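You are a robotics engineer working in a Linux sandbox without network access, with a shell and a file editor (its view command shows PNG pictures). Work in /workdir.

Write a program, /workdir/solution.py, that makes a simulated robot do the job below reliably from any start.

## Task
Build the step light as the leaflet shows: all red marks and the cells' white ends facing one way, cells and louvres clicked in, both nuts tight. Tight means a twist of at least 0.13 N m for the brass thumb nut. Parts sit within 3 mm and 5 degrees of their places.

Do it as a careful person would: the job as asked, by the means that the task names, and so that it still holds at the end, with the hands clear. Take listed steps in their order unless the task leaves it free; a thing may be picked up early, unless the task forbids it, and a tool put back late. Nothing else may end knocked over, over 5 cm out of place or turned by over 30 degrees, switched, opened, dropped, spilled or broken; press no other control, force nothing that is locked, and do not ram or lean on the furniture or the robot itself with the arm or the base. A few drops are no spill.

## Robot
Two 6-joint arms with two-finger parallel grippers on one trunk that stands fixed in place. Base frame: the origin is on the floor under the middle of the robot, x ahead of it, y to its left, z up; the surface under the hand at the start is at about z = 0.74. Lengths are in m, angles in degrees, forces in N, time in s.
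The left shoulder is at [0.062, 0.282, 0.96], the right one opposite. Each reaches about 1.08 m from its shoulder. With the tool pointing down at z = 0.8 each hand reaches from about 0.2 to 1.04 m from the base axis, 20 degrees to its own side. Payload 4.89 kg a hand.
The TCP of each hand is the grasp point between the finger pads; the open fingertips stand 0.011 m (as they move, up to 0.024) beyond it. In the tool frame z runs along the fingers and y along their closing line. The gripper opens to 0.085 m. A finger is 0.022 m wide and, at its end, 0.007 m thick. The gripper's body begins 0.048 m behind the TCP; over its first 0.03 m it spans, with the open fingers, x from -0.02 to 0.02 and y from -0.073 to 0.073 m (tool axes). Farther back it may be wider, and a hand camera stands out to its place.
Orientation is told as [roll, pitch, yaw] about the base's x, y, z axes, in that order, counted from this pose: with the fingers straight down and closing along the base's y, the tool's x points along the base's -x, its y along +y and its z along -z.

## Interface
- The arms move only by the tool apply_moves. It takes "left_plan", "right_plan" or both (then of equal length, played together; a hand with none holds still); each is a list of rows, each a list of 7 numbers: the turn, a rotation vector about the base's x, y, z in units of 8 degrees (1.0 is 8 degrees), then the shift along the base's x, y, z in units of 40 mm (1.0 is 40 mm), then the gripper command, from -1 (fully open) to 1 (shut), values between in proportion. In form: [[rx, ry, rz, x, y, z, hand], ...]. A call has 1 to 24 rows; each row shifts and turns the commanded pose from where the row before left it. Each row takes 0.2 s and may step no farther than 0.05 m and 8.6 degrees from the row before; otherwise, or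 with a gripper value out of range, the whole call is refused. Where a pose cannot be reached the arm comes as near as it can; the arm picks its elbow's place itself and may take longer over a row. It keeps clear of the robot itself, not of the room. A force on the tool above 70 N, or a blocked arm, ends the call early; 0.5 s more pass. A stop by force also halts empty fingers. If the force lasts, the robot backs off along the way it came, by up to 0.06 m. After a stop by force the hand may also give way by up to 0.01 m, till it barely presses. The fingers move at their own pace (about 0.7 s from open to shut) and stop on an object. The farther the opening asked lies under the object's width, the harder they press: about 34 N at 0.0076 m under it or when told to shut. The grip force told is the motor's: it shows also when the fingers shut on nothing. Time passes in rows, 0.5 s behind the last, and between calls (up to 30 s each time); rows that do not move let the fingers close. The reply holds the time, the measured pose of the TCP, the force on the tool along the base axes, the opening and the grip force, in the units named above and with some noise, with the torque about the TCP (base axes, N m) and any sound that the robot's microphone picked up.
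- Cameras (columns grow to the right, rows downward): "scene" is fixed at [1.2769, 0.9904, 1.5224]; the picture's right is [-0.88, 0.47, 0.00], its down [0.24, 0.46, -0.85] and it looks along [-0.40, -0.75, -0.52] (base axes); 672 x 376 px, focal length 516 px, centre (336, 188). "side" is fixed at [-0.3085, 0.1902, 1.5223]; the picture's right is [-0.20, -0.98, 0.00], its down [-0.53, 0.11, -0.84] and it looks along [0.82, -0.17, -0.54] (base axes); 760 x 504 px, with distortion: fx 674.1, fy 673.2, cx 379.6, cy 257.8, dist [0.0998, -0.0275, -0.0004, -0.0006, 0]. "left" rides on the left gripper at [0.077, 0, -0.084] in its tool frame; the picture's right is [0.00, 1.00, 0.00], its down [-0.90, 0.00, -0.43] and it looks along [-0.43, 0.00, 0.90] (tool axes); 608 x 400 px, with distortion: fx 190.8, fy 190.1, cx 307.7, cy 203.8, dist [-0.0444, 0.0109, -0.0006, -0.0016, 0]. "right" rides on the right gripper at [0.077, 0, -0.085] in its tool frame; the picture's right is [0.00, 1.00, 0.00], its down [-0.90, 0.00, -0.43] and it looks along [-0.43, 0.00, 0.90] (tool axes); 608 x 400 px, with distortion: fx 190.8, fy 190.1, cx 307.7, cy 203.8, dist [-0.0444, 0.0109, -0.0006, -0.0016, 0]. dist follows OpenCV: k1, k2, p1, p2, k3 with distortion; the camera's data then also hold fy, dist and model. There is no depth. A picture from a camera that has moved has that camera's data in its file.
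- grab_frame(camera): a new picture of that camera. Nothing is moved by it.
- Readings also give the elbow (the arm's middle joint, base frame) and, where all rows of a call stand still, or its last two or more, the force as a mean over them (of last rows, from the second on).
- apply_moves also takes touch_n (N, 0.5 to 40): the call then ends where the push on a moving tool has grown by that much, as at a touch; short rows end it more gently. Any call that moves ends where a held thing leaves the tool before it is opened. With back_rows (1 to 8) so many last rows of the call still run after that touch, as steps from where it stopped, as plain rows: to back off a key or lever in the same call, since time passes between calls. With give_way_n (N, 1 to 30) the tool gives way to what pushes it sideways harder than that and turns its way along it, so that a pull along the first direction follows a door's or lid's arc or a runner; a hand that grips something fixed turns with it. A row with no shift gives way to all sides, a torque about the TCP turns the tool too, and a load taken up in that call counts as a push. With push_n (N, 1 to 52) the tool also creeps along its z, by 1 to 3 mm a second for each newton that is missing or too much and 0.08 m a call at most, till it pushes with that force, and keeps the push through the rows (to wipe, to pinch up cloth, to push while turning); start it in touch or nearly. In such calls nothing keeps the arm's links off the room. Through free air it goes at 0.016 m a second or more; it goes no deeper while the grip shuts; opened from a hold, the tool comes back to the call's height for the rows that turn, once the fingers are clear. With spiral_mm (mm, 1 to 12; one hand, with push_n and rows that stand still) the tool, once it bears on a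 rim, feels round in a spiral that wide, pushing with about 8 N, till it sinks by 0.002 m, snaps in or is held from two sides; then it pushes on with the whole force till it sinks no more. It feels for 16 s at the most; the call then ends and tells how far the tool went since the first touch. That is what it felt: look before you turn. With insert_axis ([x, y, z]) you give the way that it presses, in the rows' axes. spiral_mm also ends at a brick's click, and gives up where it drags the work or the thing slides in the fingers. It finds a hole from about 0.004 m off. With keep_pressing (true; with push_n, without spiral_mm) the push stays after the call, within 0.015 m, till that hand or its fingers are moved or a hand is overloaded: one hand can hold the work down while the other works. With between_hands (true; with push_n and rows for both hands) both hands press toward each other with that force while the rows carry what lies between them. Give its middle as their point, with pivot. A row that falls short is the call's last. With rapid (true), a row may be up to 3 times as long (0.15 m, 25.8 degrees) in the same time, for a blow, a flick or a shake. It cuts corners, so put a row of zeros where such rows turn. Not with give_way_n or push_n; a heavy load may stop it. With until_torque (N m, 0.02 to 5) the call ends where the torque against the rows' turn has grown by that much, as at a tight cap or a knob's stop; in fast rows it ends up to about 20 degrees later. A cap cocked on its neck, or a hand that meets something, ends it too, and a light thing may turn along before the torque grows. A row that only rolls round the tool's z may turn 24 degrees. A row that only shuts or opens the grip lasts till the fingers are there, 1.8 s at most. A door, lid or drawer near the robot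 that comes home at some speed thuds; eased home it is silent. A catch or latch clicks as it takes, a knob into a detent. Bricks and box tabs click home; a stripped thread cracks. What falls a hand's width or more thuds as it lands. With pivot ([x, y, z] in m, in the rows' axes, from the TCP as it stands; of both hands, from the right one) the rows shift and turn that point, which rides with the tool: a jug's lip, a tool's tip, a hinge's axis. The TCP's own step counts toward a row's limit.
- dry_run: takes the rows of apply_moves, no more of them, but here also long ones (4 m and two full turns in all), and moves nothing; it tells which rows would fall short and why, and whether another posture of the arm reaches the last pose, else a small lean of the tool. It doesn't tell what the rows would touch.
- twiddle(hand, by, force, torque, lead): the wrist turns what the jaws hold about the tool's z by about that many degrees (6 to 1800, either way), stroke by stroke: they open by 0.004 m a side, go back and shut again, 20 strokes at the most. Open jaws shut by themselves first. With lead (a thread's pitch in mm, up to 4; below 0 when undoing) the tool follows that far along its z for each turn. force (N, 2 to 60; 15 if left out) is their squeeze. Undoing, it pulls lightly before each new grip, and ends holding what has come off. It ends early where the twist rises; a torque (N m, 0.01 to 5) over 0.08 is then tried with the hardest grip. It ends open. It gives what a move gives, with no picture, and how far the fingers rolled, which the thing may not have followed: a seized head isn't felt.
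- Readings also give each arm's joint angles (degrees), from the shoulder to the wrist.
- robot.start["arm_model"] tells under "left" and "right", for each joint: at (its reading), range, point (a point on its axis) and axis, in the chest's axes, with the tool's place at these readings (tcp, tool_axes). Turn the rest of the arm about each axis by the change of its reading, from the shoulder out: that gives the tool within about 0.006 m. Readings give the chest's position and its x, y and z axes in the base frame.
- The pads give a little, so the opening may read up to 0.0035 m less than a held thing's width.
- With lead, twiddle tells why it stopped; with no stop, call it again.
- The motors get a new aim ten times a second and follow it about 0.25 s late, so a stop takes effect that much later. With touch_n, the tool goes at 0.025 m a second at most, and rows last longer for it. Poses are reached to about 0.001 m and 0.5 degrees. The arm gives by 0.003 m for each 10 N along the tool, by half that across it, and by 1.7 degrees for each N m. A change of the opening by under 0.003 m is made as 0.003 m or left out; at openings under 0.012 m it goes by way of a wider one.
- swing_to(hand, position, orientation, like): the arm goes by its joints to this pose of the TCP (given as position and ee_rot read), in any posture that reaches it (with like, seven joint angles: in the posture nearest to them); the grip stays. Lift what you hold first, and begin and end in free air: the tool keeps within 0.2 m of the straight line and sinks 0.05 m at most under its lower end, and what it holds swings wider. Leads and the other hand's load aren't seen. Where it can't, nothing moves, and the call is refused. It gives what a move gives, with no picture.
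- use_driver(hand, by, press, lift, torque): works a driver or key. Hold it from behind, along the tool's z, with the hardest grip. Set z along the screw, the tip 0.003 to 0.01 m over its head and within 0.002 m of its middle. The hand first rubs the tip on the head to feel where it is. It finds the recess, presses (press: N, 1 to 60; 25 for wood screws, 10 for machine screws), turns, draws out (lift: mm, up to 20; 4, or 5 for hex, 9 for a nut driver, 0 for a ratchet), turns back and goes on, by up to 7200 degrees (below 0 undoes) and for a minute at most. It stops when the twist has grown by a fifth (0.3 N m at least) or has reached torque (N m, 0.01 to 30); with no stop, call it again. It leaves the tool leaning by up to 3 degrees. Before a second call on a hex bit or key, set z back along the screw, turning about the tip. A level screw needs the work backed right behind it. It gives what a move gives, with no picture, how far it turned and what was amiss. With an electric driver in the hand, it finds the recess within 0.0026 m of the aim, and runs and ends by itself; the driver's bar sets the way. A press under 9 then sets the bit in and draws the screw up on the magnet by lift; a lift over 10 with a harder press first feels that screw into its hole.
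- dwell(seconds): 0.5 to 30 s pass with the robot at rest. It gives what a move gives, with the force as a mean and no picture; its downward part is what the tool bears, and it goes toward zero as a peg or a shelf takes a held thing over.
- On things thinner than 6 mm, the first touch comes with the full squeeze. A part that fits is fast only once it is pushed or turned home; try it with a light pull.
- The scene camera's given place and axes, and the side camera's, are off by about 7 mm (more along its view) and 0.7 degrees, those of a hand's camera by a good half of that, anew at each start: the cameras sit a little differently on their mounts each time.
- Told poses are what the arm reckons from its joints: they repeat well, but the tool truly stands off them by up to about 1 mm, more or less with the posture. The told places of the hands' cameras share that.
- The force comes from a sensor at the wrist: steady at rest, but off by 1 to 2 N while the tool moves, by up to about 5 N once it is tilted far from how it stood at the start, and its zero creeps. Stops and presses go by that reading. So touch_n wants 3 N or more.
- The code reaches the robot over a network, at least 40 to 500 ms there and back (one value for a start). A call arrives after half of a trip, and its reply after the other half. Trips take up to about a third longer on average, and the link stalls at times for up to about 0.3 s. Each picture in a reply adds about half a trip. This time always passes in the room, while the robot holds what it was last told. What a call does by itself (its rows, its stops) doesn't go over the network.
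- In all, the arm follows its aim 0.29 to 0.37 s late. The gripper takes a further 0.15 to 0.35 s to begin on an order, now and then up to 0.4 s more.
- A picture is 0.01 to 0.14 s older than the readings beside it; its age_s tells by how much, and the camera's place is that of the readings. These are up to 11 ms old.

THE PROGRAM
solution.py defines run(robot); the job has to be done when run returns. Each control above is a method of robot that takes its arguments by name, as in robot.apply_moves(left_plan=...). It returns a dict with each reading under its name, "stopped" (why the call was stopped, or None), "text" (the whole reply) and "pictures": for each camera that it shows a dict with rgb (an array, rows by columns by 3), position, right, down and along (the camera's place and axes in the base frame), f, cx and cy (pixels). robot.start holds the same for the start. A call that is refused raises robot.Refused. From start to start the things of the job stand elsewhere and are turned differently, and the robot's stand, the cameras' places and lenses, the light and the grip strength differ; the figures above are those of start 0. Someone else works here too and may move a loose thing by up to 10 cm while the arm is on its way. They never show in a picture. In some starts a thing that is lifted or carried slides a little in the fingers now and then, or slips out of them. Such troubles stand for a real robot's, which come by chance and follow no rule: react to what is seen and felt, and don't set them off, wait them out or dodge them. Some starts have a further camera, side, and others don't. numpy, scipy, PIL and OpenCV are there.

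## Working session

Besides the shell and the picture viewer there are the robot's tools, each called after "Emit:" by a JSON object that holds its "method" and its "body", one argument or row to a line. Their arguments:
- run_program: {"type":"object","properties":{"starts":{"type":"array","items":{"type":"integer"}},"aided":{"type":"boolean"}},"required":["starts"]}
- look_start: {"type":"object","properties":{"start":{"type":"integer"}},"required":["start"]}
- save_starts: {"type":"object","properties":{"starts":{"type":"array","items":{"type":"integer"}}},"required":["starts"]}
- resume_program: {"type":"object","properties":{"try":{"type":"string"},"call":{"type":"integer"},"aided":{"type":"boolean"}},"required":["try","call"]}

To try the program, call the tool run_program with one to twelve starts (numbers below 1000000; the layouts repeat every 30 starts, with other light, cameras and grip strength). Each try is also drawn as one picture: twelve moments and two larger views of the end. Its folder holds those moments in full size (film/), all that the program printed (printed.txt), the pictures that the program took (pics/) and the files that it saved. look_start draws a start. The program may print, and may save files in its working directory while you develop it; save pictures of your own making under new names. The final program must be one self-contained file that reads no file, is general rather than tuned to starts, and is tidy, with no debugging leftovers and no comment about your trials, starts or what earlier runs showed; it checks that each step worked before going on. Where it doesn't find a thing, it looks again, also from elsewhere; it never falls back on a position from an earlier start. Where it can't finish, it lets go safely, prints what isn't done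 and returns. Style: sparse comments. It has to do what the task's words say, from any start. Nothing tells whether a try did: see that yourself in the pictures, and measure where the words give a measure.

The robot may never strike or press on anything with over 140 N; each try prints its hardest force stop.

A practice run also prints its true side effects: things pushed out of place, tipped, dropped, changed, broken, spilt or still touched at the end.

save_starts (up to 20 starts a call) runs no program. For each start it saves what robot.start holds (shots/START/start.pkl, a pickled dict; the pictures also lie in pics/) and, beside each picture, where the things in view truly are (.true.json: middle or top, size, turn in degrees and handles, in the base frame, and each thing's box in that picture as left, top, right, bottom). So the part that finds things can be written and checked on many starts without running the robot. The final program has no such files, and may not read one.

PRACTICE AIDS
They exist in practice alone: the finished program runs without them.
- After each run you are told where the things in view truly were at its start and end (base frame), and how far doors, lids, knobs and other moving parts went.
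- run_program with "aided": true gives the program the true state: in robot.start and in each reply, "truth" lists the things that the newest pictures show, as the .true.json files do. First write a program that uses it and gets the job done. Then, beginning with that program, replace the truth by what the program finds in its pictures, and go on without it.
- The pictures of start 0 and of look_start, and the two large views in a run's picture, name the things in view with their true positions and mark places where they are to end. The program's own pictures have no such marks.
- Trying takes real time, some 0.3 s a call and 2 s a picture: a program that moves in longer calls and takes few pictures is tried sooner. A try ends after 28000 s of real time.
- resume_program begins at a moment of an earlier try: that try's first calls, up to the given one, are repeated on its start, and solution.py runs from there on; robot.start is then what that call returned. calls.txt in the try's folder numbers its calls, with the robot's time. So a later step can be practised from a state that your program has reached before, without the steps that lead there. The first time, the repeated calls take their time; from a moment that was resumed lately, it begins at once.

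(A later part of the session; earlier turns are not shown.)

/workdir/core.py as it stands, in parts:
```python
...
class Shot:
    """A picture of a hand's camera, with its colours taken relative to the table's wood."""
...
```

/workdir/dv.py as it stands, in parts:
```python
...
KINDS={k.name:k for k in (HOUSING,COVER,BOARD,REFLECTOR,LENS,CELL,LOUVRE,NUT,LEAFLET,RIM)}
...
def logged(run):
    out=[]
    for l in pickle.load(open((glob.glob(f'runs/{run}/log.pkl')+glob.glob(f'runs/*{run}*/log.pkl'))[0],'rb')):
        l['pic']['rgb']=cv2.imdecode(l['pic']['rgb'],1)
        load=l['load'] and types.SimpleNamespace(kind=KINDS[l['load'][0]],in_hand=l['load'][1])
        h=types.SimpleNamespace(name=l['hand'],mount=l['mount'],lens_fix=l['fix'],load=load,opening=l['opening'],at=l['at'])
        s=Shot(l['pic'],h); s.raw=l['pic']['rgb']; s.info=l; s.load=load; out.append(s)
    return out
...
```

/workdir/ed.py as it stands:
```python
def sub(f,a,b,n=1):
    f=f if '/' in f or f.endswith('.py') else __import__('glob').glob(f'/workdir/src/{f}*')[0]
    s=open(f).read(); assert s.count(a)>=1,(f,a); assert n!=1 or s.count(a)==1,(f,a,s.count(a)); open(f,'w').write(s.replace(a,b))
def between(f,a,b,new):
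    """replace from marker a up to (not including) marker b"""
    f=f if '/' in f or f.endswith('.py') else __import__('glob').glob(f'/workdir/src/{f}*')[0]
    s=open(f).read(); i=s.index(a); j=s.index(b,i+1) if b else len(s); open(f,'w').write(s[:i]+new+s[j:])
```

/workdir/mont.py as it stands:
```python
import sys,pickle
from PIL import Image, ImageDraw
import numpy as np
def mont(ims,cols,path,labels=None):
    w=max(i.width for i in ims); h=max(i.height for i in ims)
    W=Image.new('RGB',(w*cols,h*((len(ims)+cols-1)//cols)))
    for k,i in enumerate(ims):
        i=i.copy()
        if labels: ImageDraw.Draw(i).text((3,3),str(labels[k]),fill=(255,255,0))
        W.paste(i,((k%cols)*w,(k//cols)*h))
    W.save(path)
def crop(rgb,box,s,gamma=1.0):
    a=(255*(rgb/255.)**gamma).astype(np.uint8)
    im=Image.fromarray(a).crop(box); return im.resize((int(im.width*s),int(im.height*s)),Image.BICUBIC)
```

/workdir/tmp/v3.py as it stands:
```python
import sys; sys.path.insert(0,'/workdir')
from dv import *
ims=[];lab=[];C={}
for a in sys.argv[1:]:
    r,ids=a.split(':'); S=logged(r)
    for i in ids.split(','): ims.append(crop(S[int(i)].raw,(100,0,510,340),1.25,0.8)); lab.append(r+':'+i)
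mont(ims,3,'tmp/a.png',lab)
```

View /workdir/tmp/a.png

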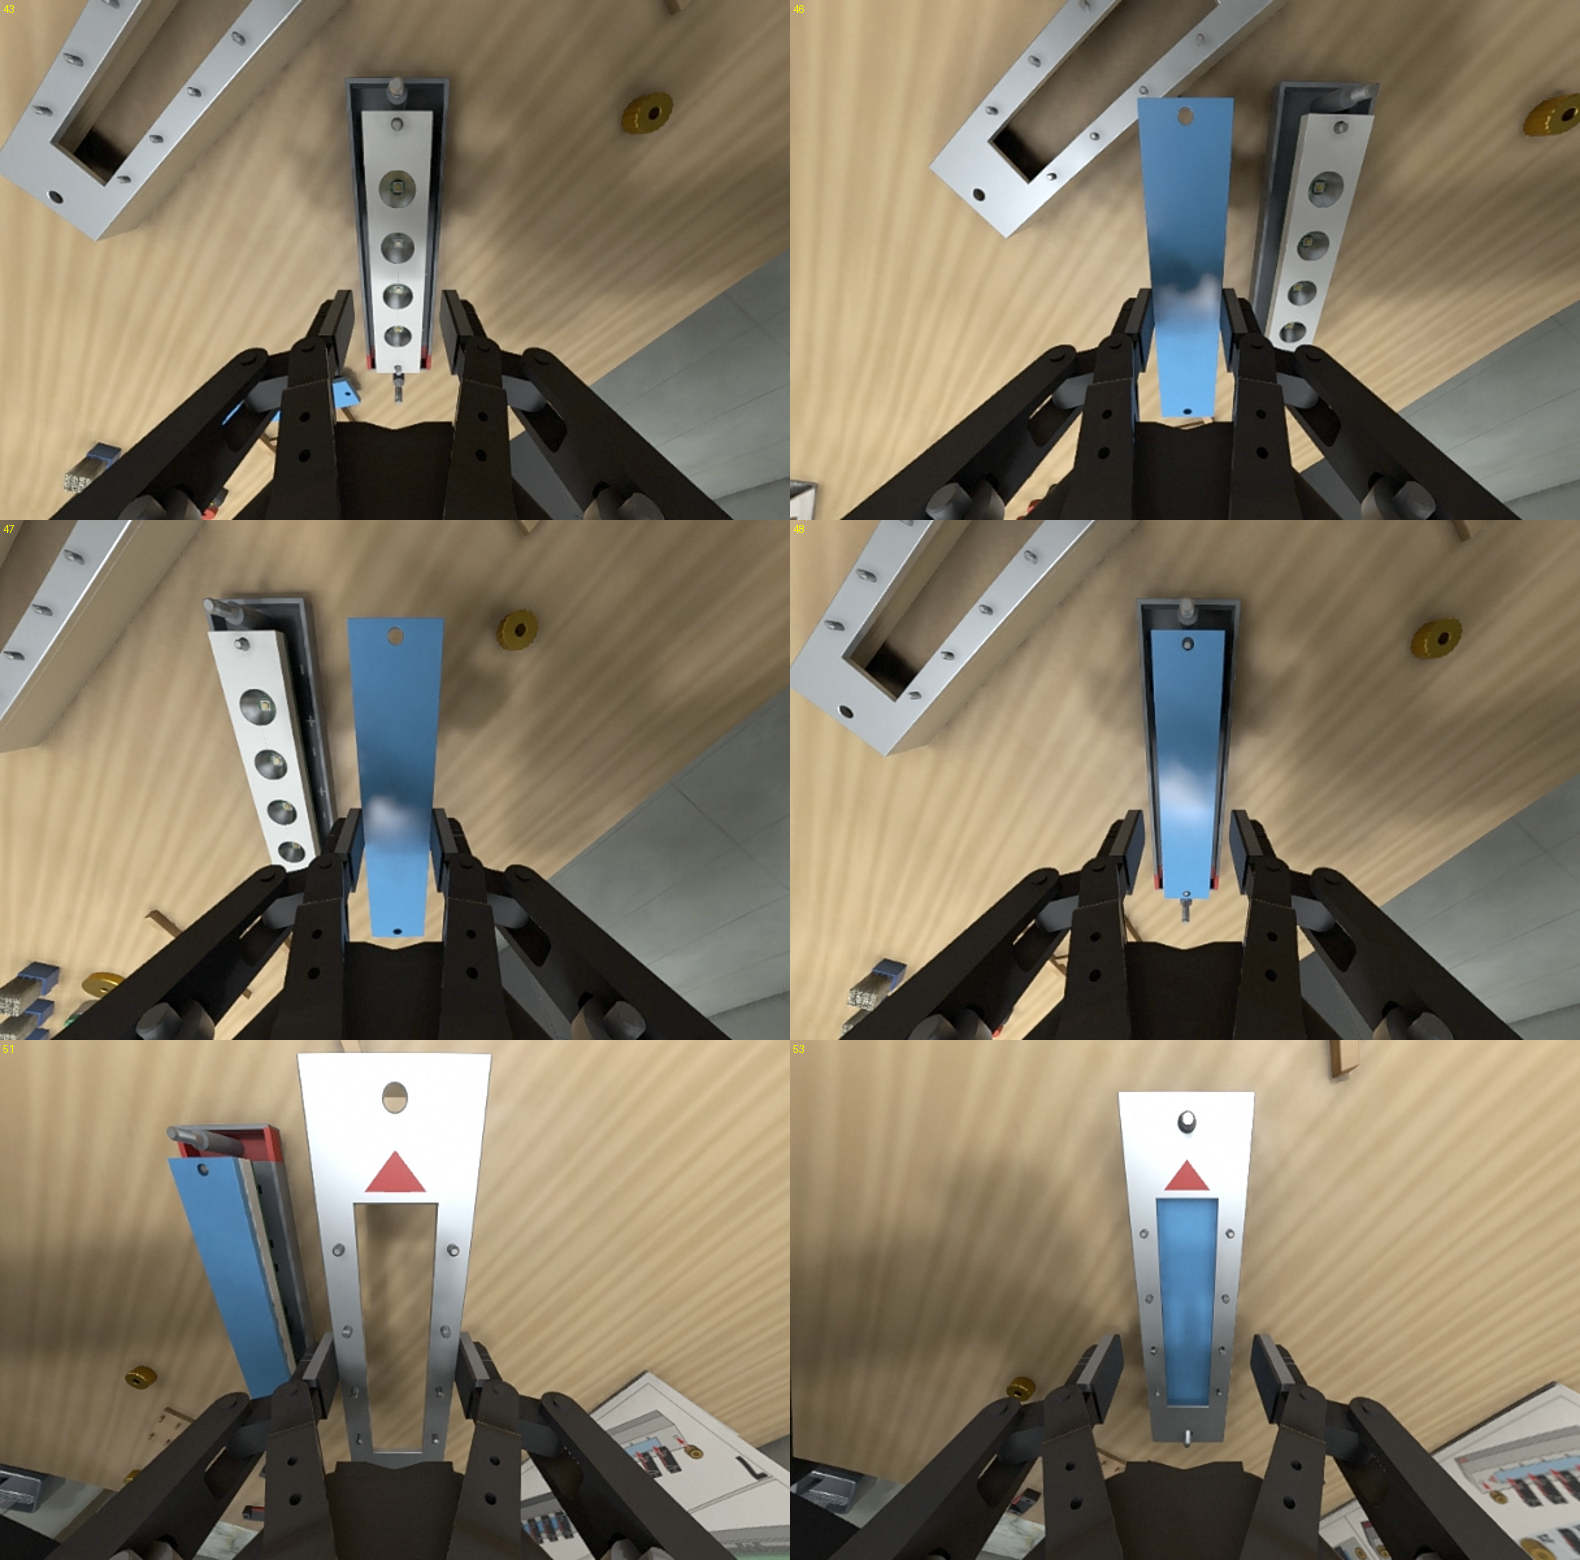

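```bash
cd /workdir && free -m | head -2; python3 - <<'EOF'
from ed import *
between('dv.py','def logged(run):','def resid','''class logged:
    def __init__(s,run):
        s.L=pickle.load(open((glob.glob(f'runs/{run}/log.pkl')+glob.glob(f'runs/*{run}*/log.pkl'))[0],'rb')); s.C={}
    def __len__(s): return len(s.L)
    def __getitem__(s,i):
        if isinstance(i,slice): return [s[k] for k in range(len(s.L))[i]]
        if i not in s.C:
            if len(s.C)>24: s.C.pop(next(iter(s.C)))
            l=s.L[i]; pic=dict(l['pic']); pic['rgb']=cv2.imdecode(pic['rgb'],1)
            load=l['load'] and types.SimpleNamespace(kind=KINDS[l['load'][0]],in_hand=l['load'][1])
            h=types.SimpleNamespace(name=l['hand'],mount=l['mount'],lens_fix=l['fix'],load=load,opening=l['opening'],at=l['at'])
            x=s.C[i]=Shot(pic,h); x.raw=pic['rgb']; x.info=l; x.load=load; x.index=i
        return s.C[i]
''')
EOF
python3 tmp/v3.py 018_start77:112,113,114 018_start80:96,97,98 018_start83:113,114,115 018_start75:91,92,101
```

```text
               total        used        free      shared  buff/cache   available
Mem:            3984         283        3788          13          73        3700
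```

View /workdir/tmp/a.png

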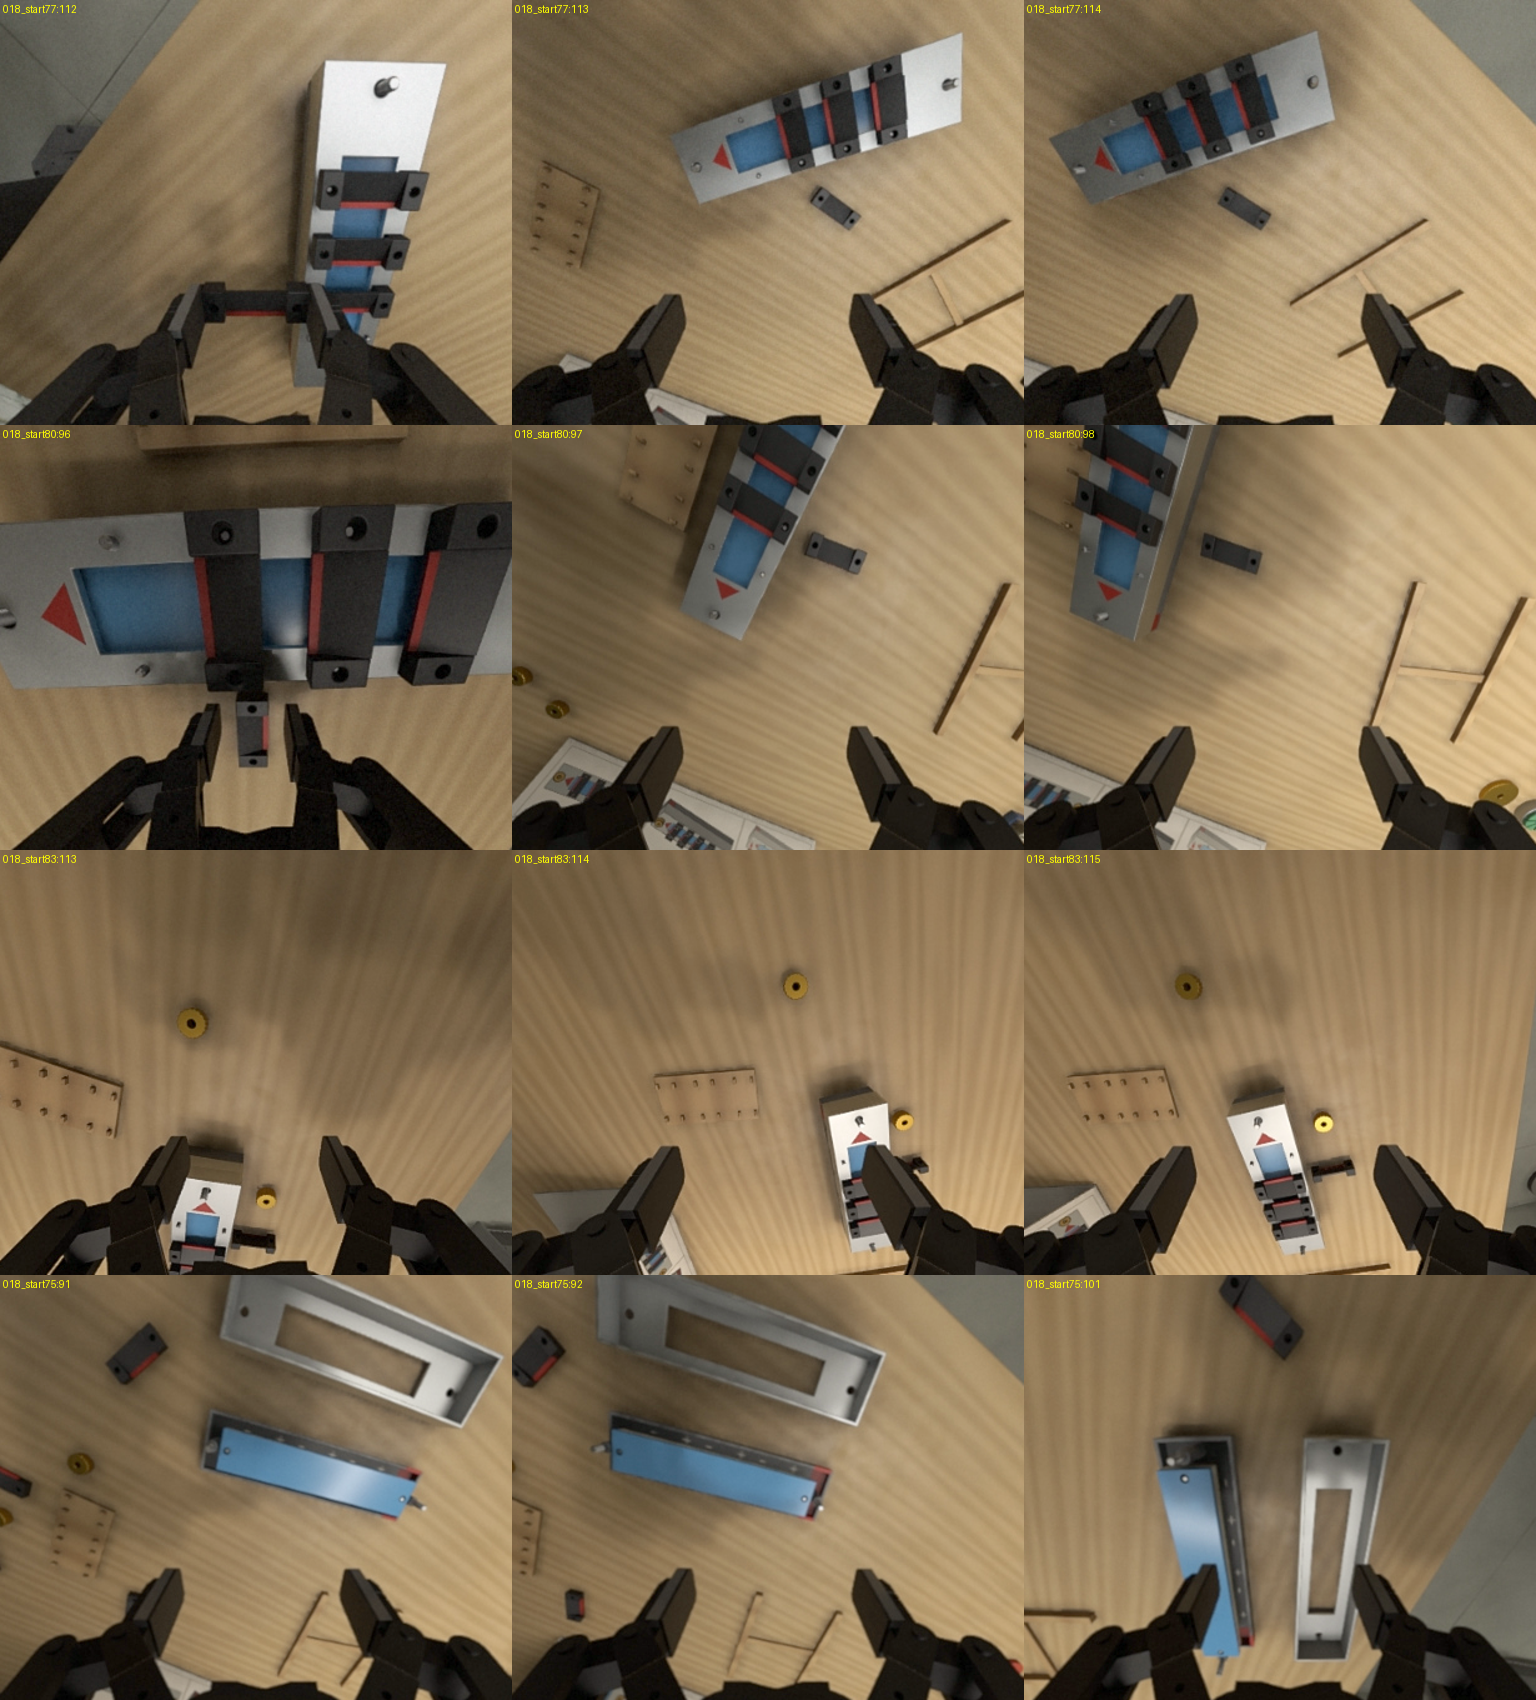

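```bash
cd /workdir && cat > tr.sh <<'EOF'
#!/bin/bash
# tr.sh RUN from to [grep -v pattern] [width]
awk -v a=$2 -v b=$3 -F'[][]' '$2>=a && $2<=b' runs/$1/trace.txt | grep -v "${4:-NOTHING}" | sed 's/  */ /g' | cut -c1-${5:-210}
EOF
chmod +x tr.sh; ./tr.sh 018_start83 60 150 "frame\|fit .* cell\|doubt" 190 | grep -v "apply . [0-9]* t=" | head -70
```

```text
[60] apply r 5 {'touch_n': 20} t=134.6 [788.1 81.6 774.9] [-0.1, 0.2, 41.7] F [-3.6, -2.7, 8.3] M [0.03, -0.01, 0.02] w 14.0 35.2 heard: snap
[61] lower -> True [ 0.11 -0.15 0. -0.1 0.2 0.15]
[64] shows green 0.96
[64] seated True
[64] FILL cell@0
[64] PICK cell[ 730.96 -165.34 746. -150.83 0. 0. ] right cost 0.5 hold [ 0. 0. 26.75 180. 0. 0. ]
[68] apply r 10 {'touch_n': 6} t=149.4 [ 730. -167.1 792.2] [-0.1, -0.1, 31.8] F [-0.3, -0.4, 0.4] M [0.05, -0.05, 0.0] w 29.5 0.0 
[70] apply r 7 {'touch_n': 6} t=163.0 [ 729.5 -166. 773.1] [-0.1, -0.1, 31.8] F [0.5, -0.5, 0.0] M [0.06, 0.05, 0.01] w 29.5 0.1 
[75] fit 23 rim [25, 26] [ 745.74 44.78 740. -138.34 -0. 0. ] d [-0.55 -0.29 -0. 0. -0. 0.04] sup 1.00 n 108 err [0.09 0.06 0.07]
[75] LOWER right [746.17 44.97 775.21 41.63 -0.2 0.22] cell@0
[79] trimmed [ -0.48 -0.26 -63.99 0. -0. -0.07]
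[80] apply r 10 {'touch_n': 8} t=186.8 [746.7 45. 793.7] [0.0, 0.3, 41.7] F [0.9, 0.8, -0.4] M [-0.13, 0.13, 0.01] w 14.0 30.2 
[81] apply r 14 {'touch_n': 8} t=189.4 [746.4 45.1 788.5] [0.0, 0.3, 41.7] F [0.6, -0.2, -0.2] M [0.01, 0.09, -0.01] w 14.0 29.1 stopped in row 8 (right hand): 
[83] apply r 8 {'touch_n': 20} t=194.2 [746.7 45.2 778.1] [-0.1, 0.2, 41.7] F [-5.0, -3.3, 16.7] M [-0.09, 0.21, 0.01] w 14.0 30.0 
[85] apply r 6 {'touch_n': 32} t=198.1 [746.8 45.3 778. ] [-0.1, 0.4, 41.7] F [-4.9, -3.3, 23.0] M [-0.18, 0.32, -0.01] w 14.0 29.9 
[86] lower -> False [ 0.68 -0.17 2.79 -0. 0.2 0.07]
[91] fit 26 rim [27, 28] [ 745.88 44.82 740. -138.28 -0. 0. ] d [-0.12 0.07 -0. 0. -0. 0.06] sup 1.00 n 109 err [0.08 0.06 0.07]
[91] LOWER right [745.88 44.62 775.21 41.65 -0.2 0.22] cell@0
[92] trimmed [ 0.14 -0.2 -63.59 -0. -0. -0.05]
[93] apply r 10 {'touch_n': 8} t=214.9 [745.7 45.2 794.1] [0.0, 0.3, 41.7] F [0.1, 0.1, -0.4] M [-0.01, 0.01, 0.01] w 14.0 29.8 
[94] apply r 14 {'touch_n': 8} t=219.1 [746.7 44.6 778.3] [0.0, 0.2, 41.7] F [0.7, 0.4, 1.1] M [0.01, 0.1, 0.01] w 14.0 29.3 stopped in row 14 (right hand): 
[96] apply r 5 {'touch_n': 20} t=222.9 [746.7 44.6 778.2] [0.0, 0.3, 41.7] F [-1.7, 0.4, 16.7] M [-0.11, 0.33, -0.01] w 14.0 30.1 
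[98] apply r 6 {'touch_n': 32} t=226.8 [746.7 44.5 778.1] [-0.1, 0.4, 41.7] F [-4.9, -3.0, 25.0] M [-0.18, 0.39, -0.01] w 14.0 29.6 
[99] lower -> False [ 0.52 -0.63 2.59 -0.3 0.1 0.05]
[104] fit 29 rim [29, 30] [ 744.71 43.6 740. -138.11 -0. 0. ] d [ 1.69 0.13 0. 0. -0. 0.17] sup 0.93 n 109 err [0.11 0.06 0.07]
[104] LOWER right [744.11 43.79 775.21 41.82 -0.2 0.22] cell@0
[106] trimmed [ 0.23 0.07 -64.19 -0.1 -0.1 0.22]
[107] apply r 11 {'touch_n': 8} t=246.7 [744.9 43.6 793.9] [0.1, 0.4, 41.6] F [0.0, -0.6, -0.6] M [0.07, 0.0, 0.02] w 14.0 29.2 
[108] apply r 14 {'touch_n': 8} t=250.6 [744.9 44.3 777.7] [0.1, 0.3, 41.7] F [0.3, -0.8, 0.6] M [0.12, -0.01, 0.04] w 14.0 28.8 stopped in row 14 (right hand): 
[110] apply r 4 {'touch_n': 20} t=254.1 [744.9 44.4 777.6] [0.0, 0.4, 41.7] F [-0.9, -3.8, 14.2] M [-0.03, 0.14, 0.03] w 14.0 28.6 
[112] apply r 5 {'touch_n': 32} t=258.3 [744.7 44.5 777.5] [-0.1, 0.3, 41.7] F [-3.0, -5.0, 21.7] M [-0.07, 0.18, 0.02] w 14.0 29.0 
[113] lower -> False [ 0.97 0.07 2.09 0. 0.1 -0.12]
[118] fit 32 rim [31, 32] [ 742.57 43.85 740. -138.28 -0. 0. ] d [ 1.42 -1.61 -0. 0. -0. -0.17] sup 1.00 n 108 err [0.1 0.06 0.07]
[118] LOWER right [742.65 42.89 775.21 41.66 -0.2 0.22] cell@0
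[122] trimmed [ -0.04 0.32 -64.39 -0.1 -0.1 -0.04]
[123] apply r 11 {'touch_n': 8} t=282.5 [743.6 42.8 794.3] [0.1, 0.4, 41.7] F [0.3, -0.2, -0.8] M [0.03, 0.04, 0.0] w 14.0 29.3 
[124] apply r 14 {'touch_n': 8} t=286.8 [742.3 43.5 777.3] [0.1, 0.4, 41.7] F [0.3, -0.1, 0.9] M [0.1, 0.0, 0.04] w 14.0 29.2 stopped in row 14 (right hand): 
[126] apply r 4 {'touch_n': 20} t=290.3 [742.4 43.5 777.2] [0.1, 0.5, 41.7] F [-3.6, -2.7, 14.8] M [-0.05, 0.24, 0.02] w 14.0 29.1 
[128] apply r 5 {'touch_n': 32} t=294.1 [742.4 43.6 777.1] [0.0, 0.4, 41.7] F [-4.9, -3.7, 20.3] M [-0.07, 0.28, 0.01] w 14.0 29.2 
[129] lower -> False [0.35 0.63 1.79 0.1 0.2 0.04]
[134] fit 35 rim [33, 34] [ 741.06 42.98 740. -138.26 -0. 0. ] d [ 1.71 -0.35 -0. 0. 0. 0.03] sup 1.00 n 109 err [0.1 0.06 0.07]
[134] LOWER right [740.91 42.61 775.21 41.68 -0.2 0.22] cell@0
[138] trimmed [ -0.42 0.34 -64.39 0.2 0.3 0.08]
[139] apply r 11 {'touch_n': 8} t=318.1 [741.4 42.6 794.5] [-0.2, -0.1, 41.6] F [0.7, 0.0, -0.9] M [0.0, 0.11, 0.01] w 14.0 29.4 
[140] apply r 14 {'touch_n': 8} t=322.4 [741.4 43. 776.9] [-0.2, -0.1, 41.6] F [0.1, -1.0, 0.4] M [0.1, 0.08, 0.02] w 14.0 29.6 stopped in row 14 (right hand): 
[142] apply r 4 {'touch_n': 20} t=325.9 [741.4 43. 776.8] [-0.3, 0.0, 41.6] F [-3.8, -3.4, 13.9] M [0.02, 0.19, 0.0] w 14.0 28.9 
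[144] apply r 5 {'touch_n': 32} t=329.6 [741.1 42.8 776.7] [-0.3, -0.2, 41.6] F [-4.0, -0.4, 19.4] M [-0.17, 0.2, -0.01] w 14.0 29.1 
[145] lower -> False [ 0.19 -0.06 1.49 -0.2 -0.4 -0.08]
[146] TROUBLE in fill the cell does not go in
[147] SET_DOWN right [ 729.59 -166.75 746. -148.36 0. -0. ]
[149] apply r 13 {'touch_n': 5} t=342.5 [ 729.3 -167.5 781.8] [0.0, 0.3, 31.4] F [1.1, 0.1, -0.5] M [-0.03, 0.14, 0.01] w 14.0 29.2 
[150] apply r 7 {'touch_n': 5} t=345.2 [ 729.7 -167.6 774.4] [0.0, 0.3, 31.4] F [0.0, 0.3, 0.3] M [-0.04, 0.0, 0.02] w 14.0 28.9 stopped in row 7 (right hand): 
```

```bash
cd /workdir && ./tr.sh 018_start82 46 120 "doubt\|rim" 200 | grep -v "apply . [0-9]* t=.* 0.[0-9] $" | awk 'NR<4 || NR>11' | head -64
```

```text
[46] INJECT at row 6
[46] apply r 9 t=94.7 [596.3 -75.4 839.7] [-0.2, -0.1, 29.7] F [-0.1, -0.1, -0.1] M [0.02, -0.04, 0.0] w 19.5 0.1 left the tool (injected)
[46] TROUBLE in fill the cell has slipped out of the fingers
[51] fit 17 cell [19, 20] [ 601.37 -88.97 746. -129.91 -0. 0. ] d [-0.17 0.01 0. 0. -0. 0.1 ] sup 0.90 n 206 err [0.1 0.07 0.29]
[51] fit 18 cell [19, 20] [ 675.53 -137.04 745.81 -117.67 -1.23 0.62] d [ 0.91 0.64 -1.73 -0. -1.38 -2.1 ] sup 0.89 n 206 err [0.2 0.2 0.61]
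[51] fit 19 cell [19, 20] [ 675.58 -136.8 746. -116.87 0. -0. ] d [-0.23 -0.07 -0. -0. 0. 0.8 ] sup 0.90 n 208 err [0.1 0.08 0.34]
[51] fit 20 cell [19, 20] [ 638.12 -117.84 745.57 -116.99 -0.67 0.36] d [-0.12 2.11 -5.71 -0. -0.75 -1.09] sup 0.88 n 206 err [0.22 0.13 0.5 ]
[51] fit 21 cell [19, 20] [ 638.08 -117.68 746. -116.63 0. -0. ] d [-0.13 -0.11 -0. 0. 0. 0.36] sup 0.86 n 208 err [0.1 0.07 0.32]
[51] fit 22 cell [19, 20] [ 675.39 -137.06 746.04 -117.87 -1.54 0.81] d [ 0.17 4.01 -6.48 0. -1.74 -0.38] sup 0.89 n 206 err [0.2 0.2 0.61]
[51] fit 23 cell [19, 20] [ 675.58 -136.81 746. -116.87 0. -0. ] d [-0.31 0.05 -0. -0. 0. 1. ] sup 0.90 n 208 err [0.1 0.08 0.34]
[51] fit 24 cell [19, 20] [ 638.08 -117.86 745.65 -117.05 -0.75 0.42] d [-0.08 2.85 -7.75 -0. -0.87 0.15] sup 0.88 n 206 err [0.22 0.13 0.5 ]
[51] fit 25 cell [19, 20] [ 638.08 -117.68 746. -116.63 0. -0. ] d [-0.15 -0.08 -0. 0. 0. 0.42] sup 0.86 n 208 err [0.1 0.07 0.32]
[51] fit 26 cell [19, 20] [ 590.33 -75.46 793.41 -127.61 3.15 -2.69] d [ 0.16 0.04 -2.62 0.09 4.14 3.58] sup 0.19 n 208 err [0.96 0.95 1.38]
[51] CHECK_NEIGHBOURS cell[ 601.37 -88.97 746. -129.91 -0. 0. ] 
[51] found cell[ 601.37 -88.97 746. -129.91 -0. 0. ]
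[51] PICK cell[ 601.37 -88.97 746. -129.91 -0. 0. ] right cost 0.8 hold [ 0. 0. 26.75 180. 0. 0. ]
[53] frame right # 21
[55] frame right # 22
[55] fit 27 cell [21, 22] [ 601.19 -89.07 746.34 -129.96 -0.26 0.22] d [ 3.25 0.07 2.32 0. -0.34 -0.47] sup 0.88 n 186 err [0.19 0.05 0.21]
[55] fit 28 cell [21, 22] [ 601.32 -88.93 746. -129.92 -0. 0. ] d [-0.19 0.01 0. -0. -0. 0.03] sup 0.89 n 186 err [0.12 0.05 0.21]
[55] fit 29 cell [21, 22] [ 601.18 -89.09 746.37 -129.96 -0.29 0.24] d [ 0.21 -0.07 0.37 -0. -0.37 -0.05] sup 0.88 n 186 err [0.19 0.05 0.21]
[55] fit 30 cell [21, 22] [ 601.32 -88.93 746. -129.92 -0. 0. ] d [-0.22 0.01 0. -0. -0. 0.04] sup 0.89 n 186 err [0.12 0.05 0.21]
[57] apply r 10 {'touch_n': 6} t=112.3 [601.4 -89. 792.1] [0.0, 0.0, 50.1] F [-0.2, 0.3, 0.7] M [-0.04, -0.04, -0.01] w 30.0 0.1 
[58] frame right # 23
[58] fit 31 cell [23] [ 601.28 -88.77 746. -130.07 -0. 0. ] d [-0.1 -0.13 -0. 0. 0. -0.15] sup 0.83 n 104 err [0.11 0.06 0.23]
[58] fit 32 cell [21, 22, 23] [ 601.31 -88.85 746. -130.02 -0. 0. ] d [ 0.04 0.07 0. -0. -0. 0.05] sup 0.86 n 289 err [0.08 0.04 0.16]
[59] apply r 7 {'touch_n': 6} t=115.8 [601.1 -89. 772.9] [0.0, 0.0, 50.1] F [-0.4, 0.3, 0.0] M [-0.04, -0.06, 0.0] w 30.0 0.1 
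[60] apply r 2 t=117.8 [601.9 -89. 775.7] [0.0, -0.2, 50.1] F [-0.45, -0.6, 4.66] M [0.02, -0.03, 0.01] w 14.1 30.0 
[61] apply r 24 t=123.8 [585.5 12.6 842. ] [-0.2, -0.1, -95.6] F [0.1, 0.4, -0.2] M [-0.04, 0.0, 0.0] w 14.1 30.2 
[62] apply r 4 t=126.0 [584. 20.3 841.6] [-0.2, -0.3, -106.9] F [-0.1, -0.05, -0.37] M [0.06, 0.0, 0.0] w 14.1 30.7 
[63] frame right # 24
[64] apply r 7 t=128.9 [469.2 54.9 841.7] [0.0, -0.2, -106.9] F [0.01, 0.32, -0.43] M [-0.04, 0.05, -0.01] w 14.1 30.2 
[65] frame right # 25
[65] fit 33 cell [24] [583.47 18.22 811.91 73.12 -0.06 0.26] d [-2.34 -0.21 0. 0. 0. -0.02] sup 0.83 n 43 err [0.11 0.12 0.29]
[65] fit 34 cell [25] [468.81 52.76 812.01 73.14 -0.06 0.03] d [-2.39 -0.25 0.01 0. 0. 0. ] sup 0.95 n 43 err [0.1 0.11 0.29]
[65] TROUBLE in fill the cell has slid in the fingers
[66] apply r 2 t=130.9 [469.3 54.8 841.7] [0.0, -0.2, -106.9] F [0.36, 0.2, -0.49] M [-0.03, 0.02, 0.0] w 14.1 30.1 
[66] SET_DOWN right [ 601.31 -88.85 746. -130.02 -0. 0. ]
[67] apply r 24 t=137.1 [602. -88. 842.] [-0.1, -0.2, 49.9] F [-0.29, 0.24, -0.35] M [-0.04, -0.09, -0.01] w 14.1 30.5 
[68] apply r 13 {'touch_n': 5} t=140.7 [602. -88.7 782.9] [0.4, 0.1, 49.9] F [0.3, 0.5, 0.0] M [-0.07, 0.02, 0.01] w 14.1 30.6 
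[69] apply r 7 {'touch_n': 5} t=143.6 [601.9 -88.6 776. ] [0.4, 0.1, 49.9] F [0.1, 0.5, 1.3] M [-0.04, -0.02, 0.0] w 14.1 30.1 stopped in row 7 (right hand): 
[70] apply r 2 t=145.0 [601.9 -88.6 776.1] [0.4, 0.1, 49.9] F [0.23, 0.57, 0.96] M [-0.06, -0.05, 0.01] w 14.1 30.4 
[72] FILL cell@-57
[72] PICK cell[ 601.47 -88.78 746. -130.1 0. 0. ] right cost 0.8 hold [ 0. 0. 26.75 180. 0. 0. ]
[74] frame right # 26
[74] fit 35 cell [26] [ 602.7 -88.17 746. -130.1 -0. 0. ] d [ 1.32 0.17 -0. -0. -0. 1.11] sup 0.93 n 104 err [0.12 0.07 0.28]
[76] apply r 10 {'touch_n': 6} t=156.3 [603.3 -88.3 792.3] [-0.3, 0.3, 49.8] F [0.1, 0.3, 0.2] M [-0.05, 0.02, 0.0] w 30.0 0.1 
[77] frame right # 27
[77] fit 36 cell [27] [ 603.11 -88.21 746. -130.04 -0. 0. ] d [-0.24 0.33 -0. -0. 0. 0.06] sup 0.81 n 104 err [0.11 0.06 0.23]
[77] fit 37 cell [26, 27] [ 602.95 -88.25 746. -130.04 -0. 0. ] d [ 0.14 -0.1 0. 0. -0. 0.01] sup 0.87 n 208 err [0.09 0.05 0.18]
[78] apply r 7 {'touch_n': 6} t=159.3 [602.4 -88.2 773.4] [0.3, 0.0, 50.2] F [-0.2, -0.1, 0.0] M [0.01, -0.04, -0.01] w 30.0 0.1 
[79] apply r 2 t=161.7 [602.8 -88.3 775.4] [0.3, -0.2, 50.3] F [-0.69, -0.63, 4.8] M [0.03, -0.01, -0.01] w 14.1 30.5 
[80] apply r 24 t=167.7 [585. 13.1 841.4] [0.1, -0.4, -95.3] F [0.0, -0.3, -0.7] M [0.06, -0.02, 0.01] w 14.1 30.8 
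[81] apply r 4 t=169.5 [583.8 21.2 841.2] [0.1, -0.5, -106.6] F [0.12, -0.17, -0.21] M [0.02, -0.01, 0.0] w 14.1 30.9 
[82] frame right # 28
[83] apply r 7 t=172.9 [469.1 54.7 842. ] [0.1, 0.1, -107.1] F [-0.05, 0.05, -0.25] M [0.01, 0.03, 0.0] w 14.1 30.7 
[84] frame right # 29
[84] fit 38 cell [28] [583.19 18.32 811.82 73.36 -0.31 0.05] d [-2.65 -0.22 0.01 0. 0. -0.06] sup 0.82 n 43 err [0.11 0.11 0.29]
[84] fit 39 cell [29] [468.59 52.16 812.6 72.84 0.23 -0.1 ] d [-2.57 -0.24 0.01 0. 0. -0.03] sup 0.90 n 43 err [0.11 0.11 0.29]
[84] TROUBLE in fill the cell has slid in the fingers
[85] apply r 2 t=174.9 [469.1 54.7 842. ] [0.1, 0.1, -107.1] F [0.26, 0.04, -0.3] M [-0.03, -0.04, 0.0] w 14.1 30.7 
[85] SET_DOWN right [ 602.95 -88.25 746. -130.04 -0. 0. ]
[86] apply r 24 t=180.8 [603.2 -87.8 841.4] [0.1, -0.2, 49.9] F [-0.34, 0.31, -0.11] M [-0.01, -0.02, -0.01] w 14.1 30.3 
[87] apply r 13 {'touch_n': 5} t=184.8 [604. -88.3 784. ] [0.1, -0.2, 49.9] F [0.2, 0.1, 0.3] M [-0.02, 0.02, 0.01] w 14.1 30.3 
```

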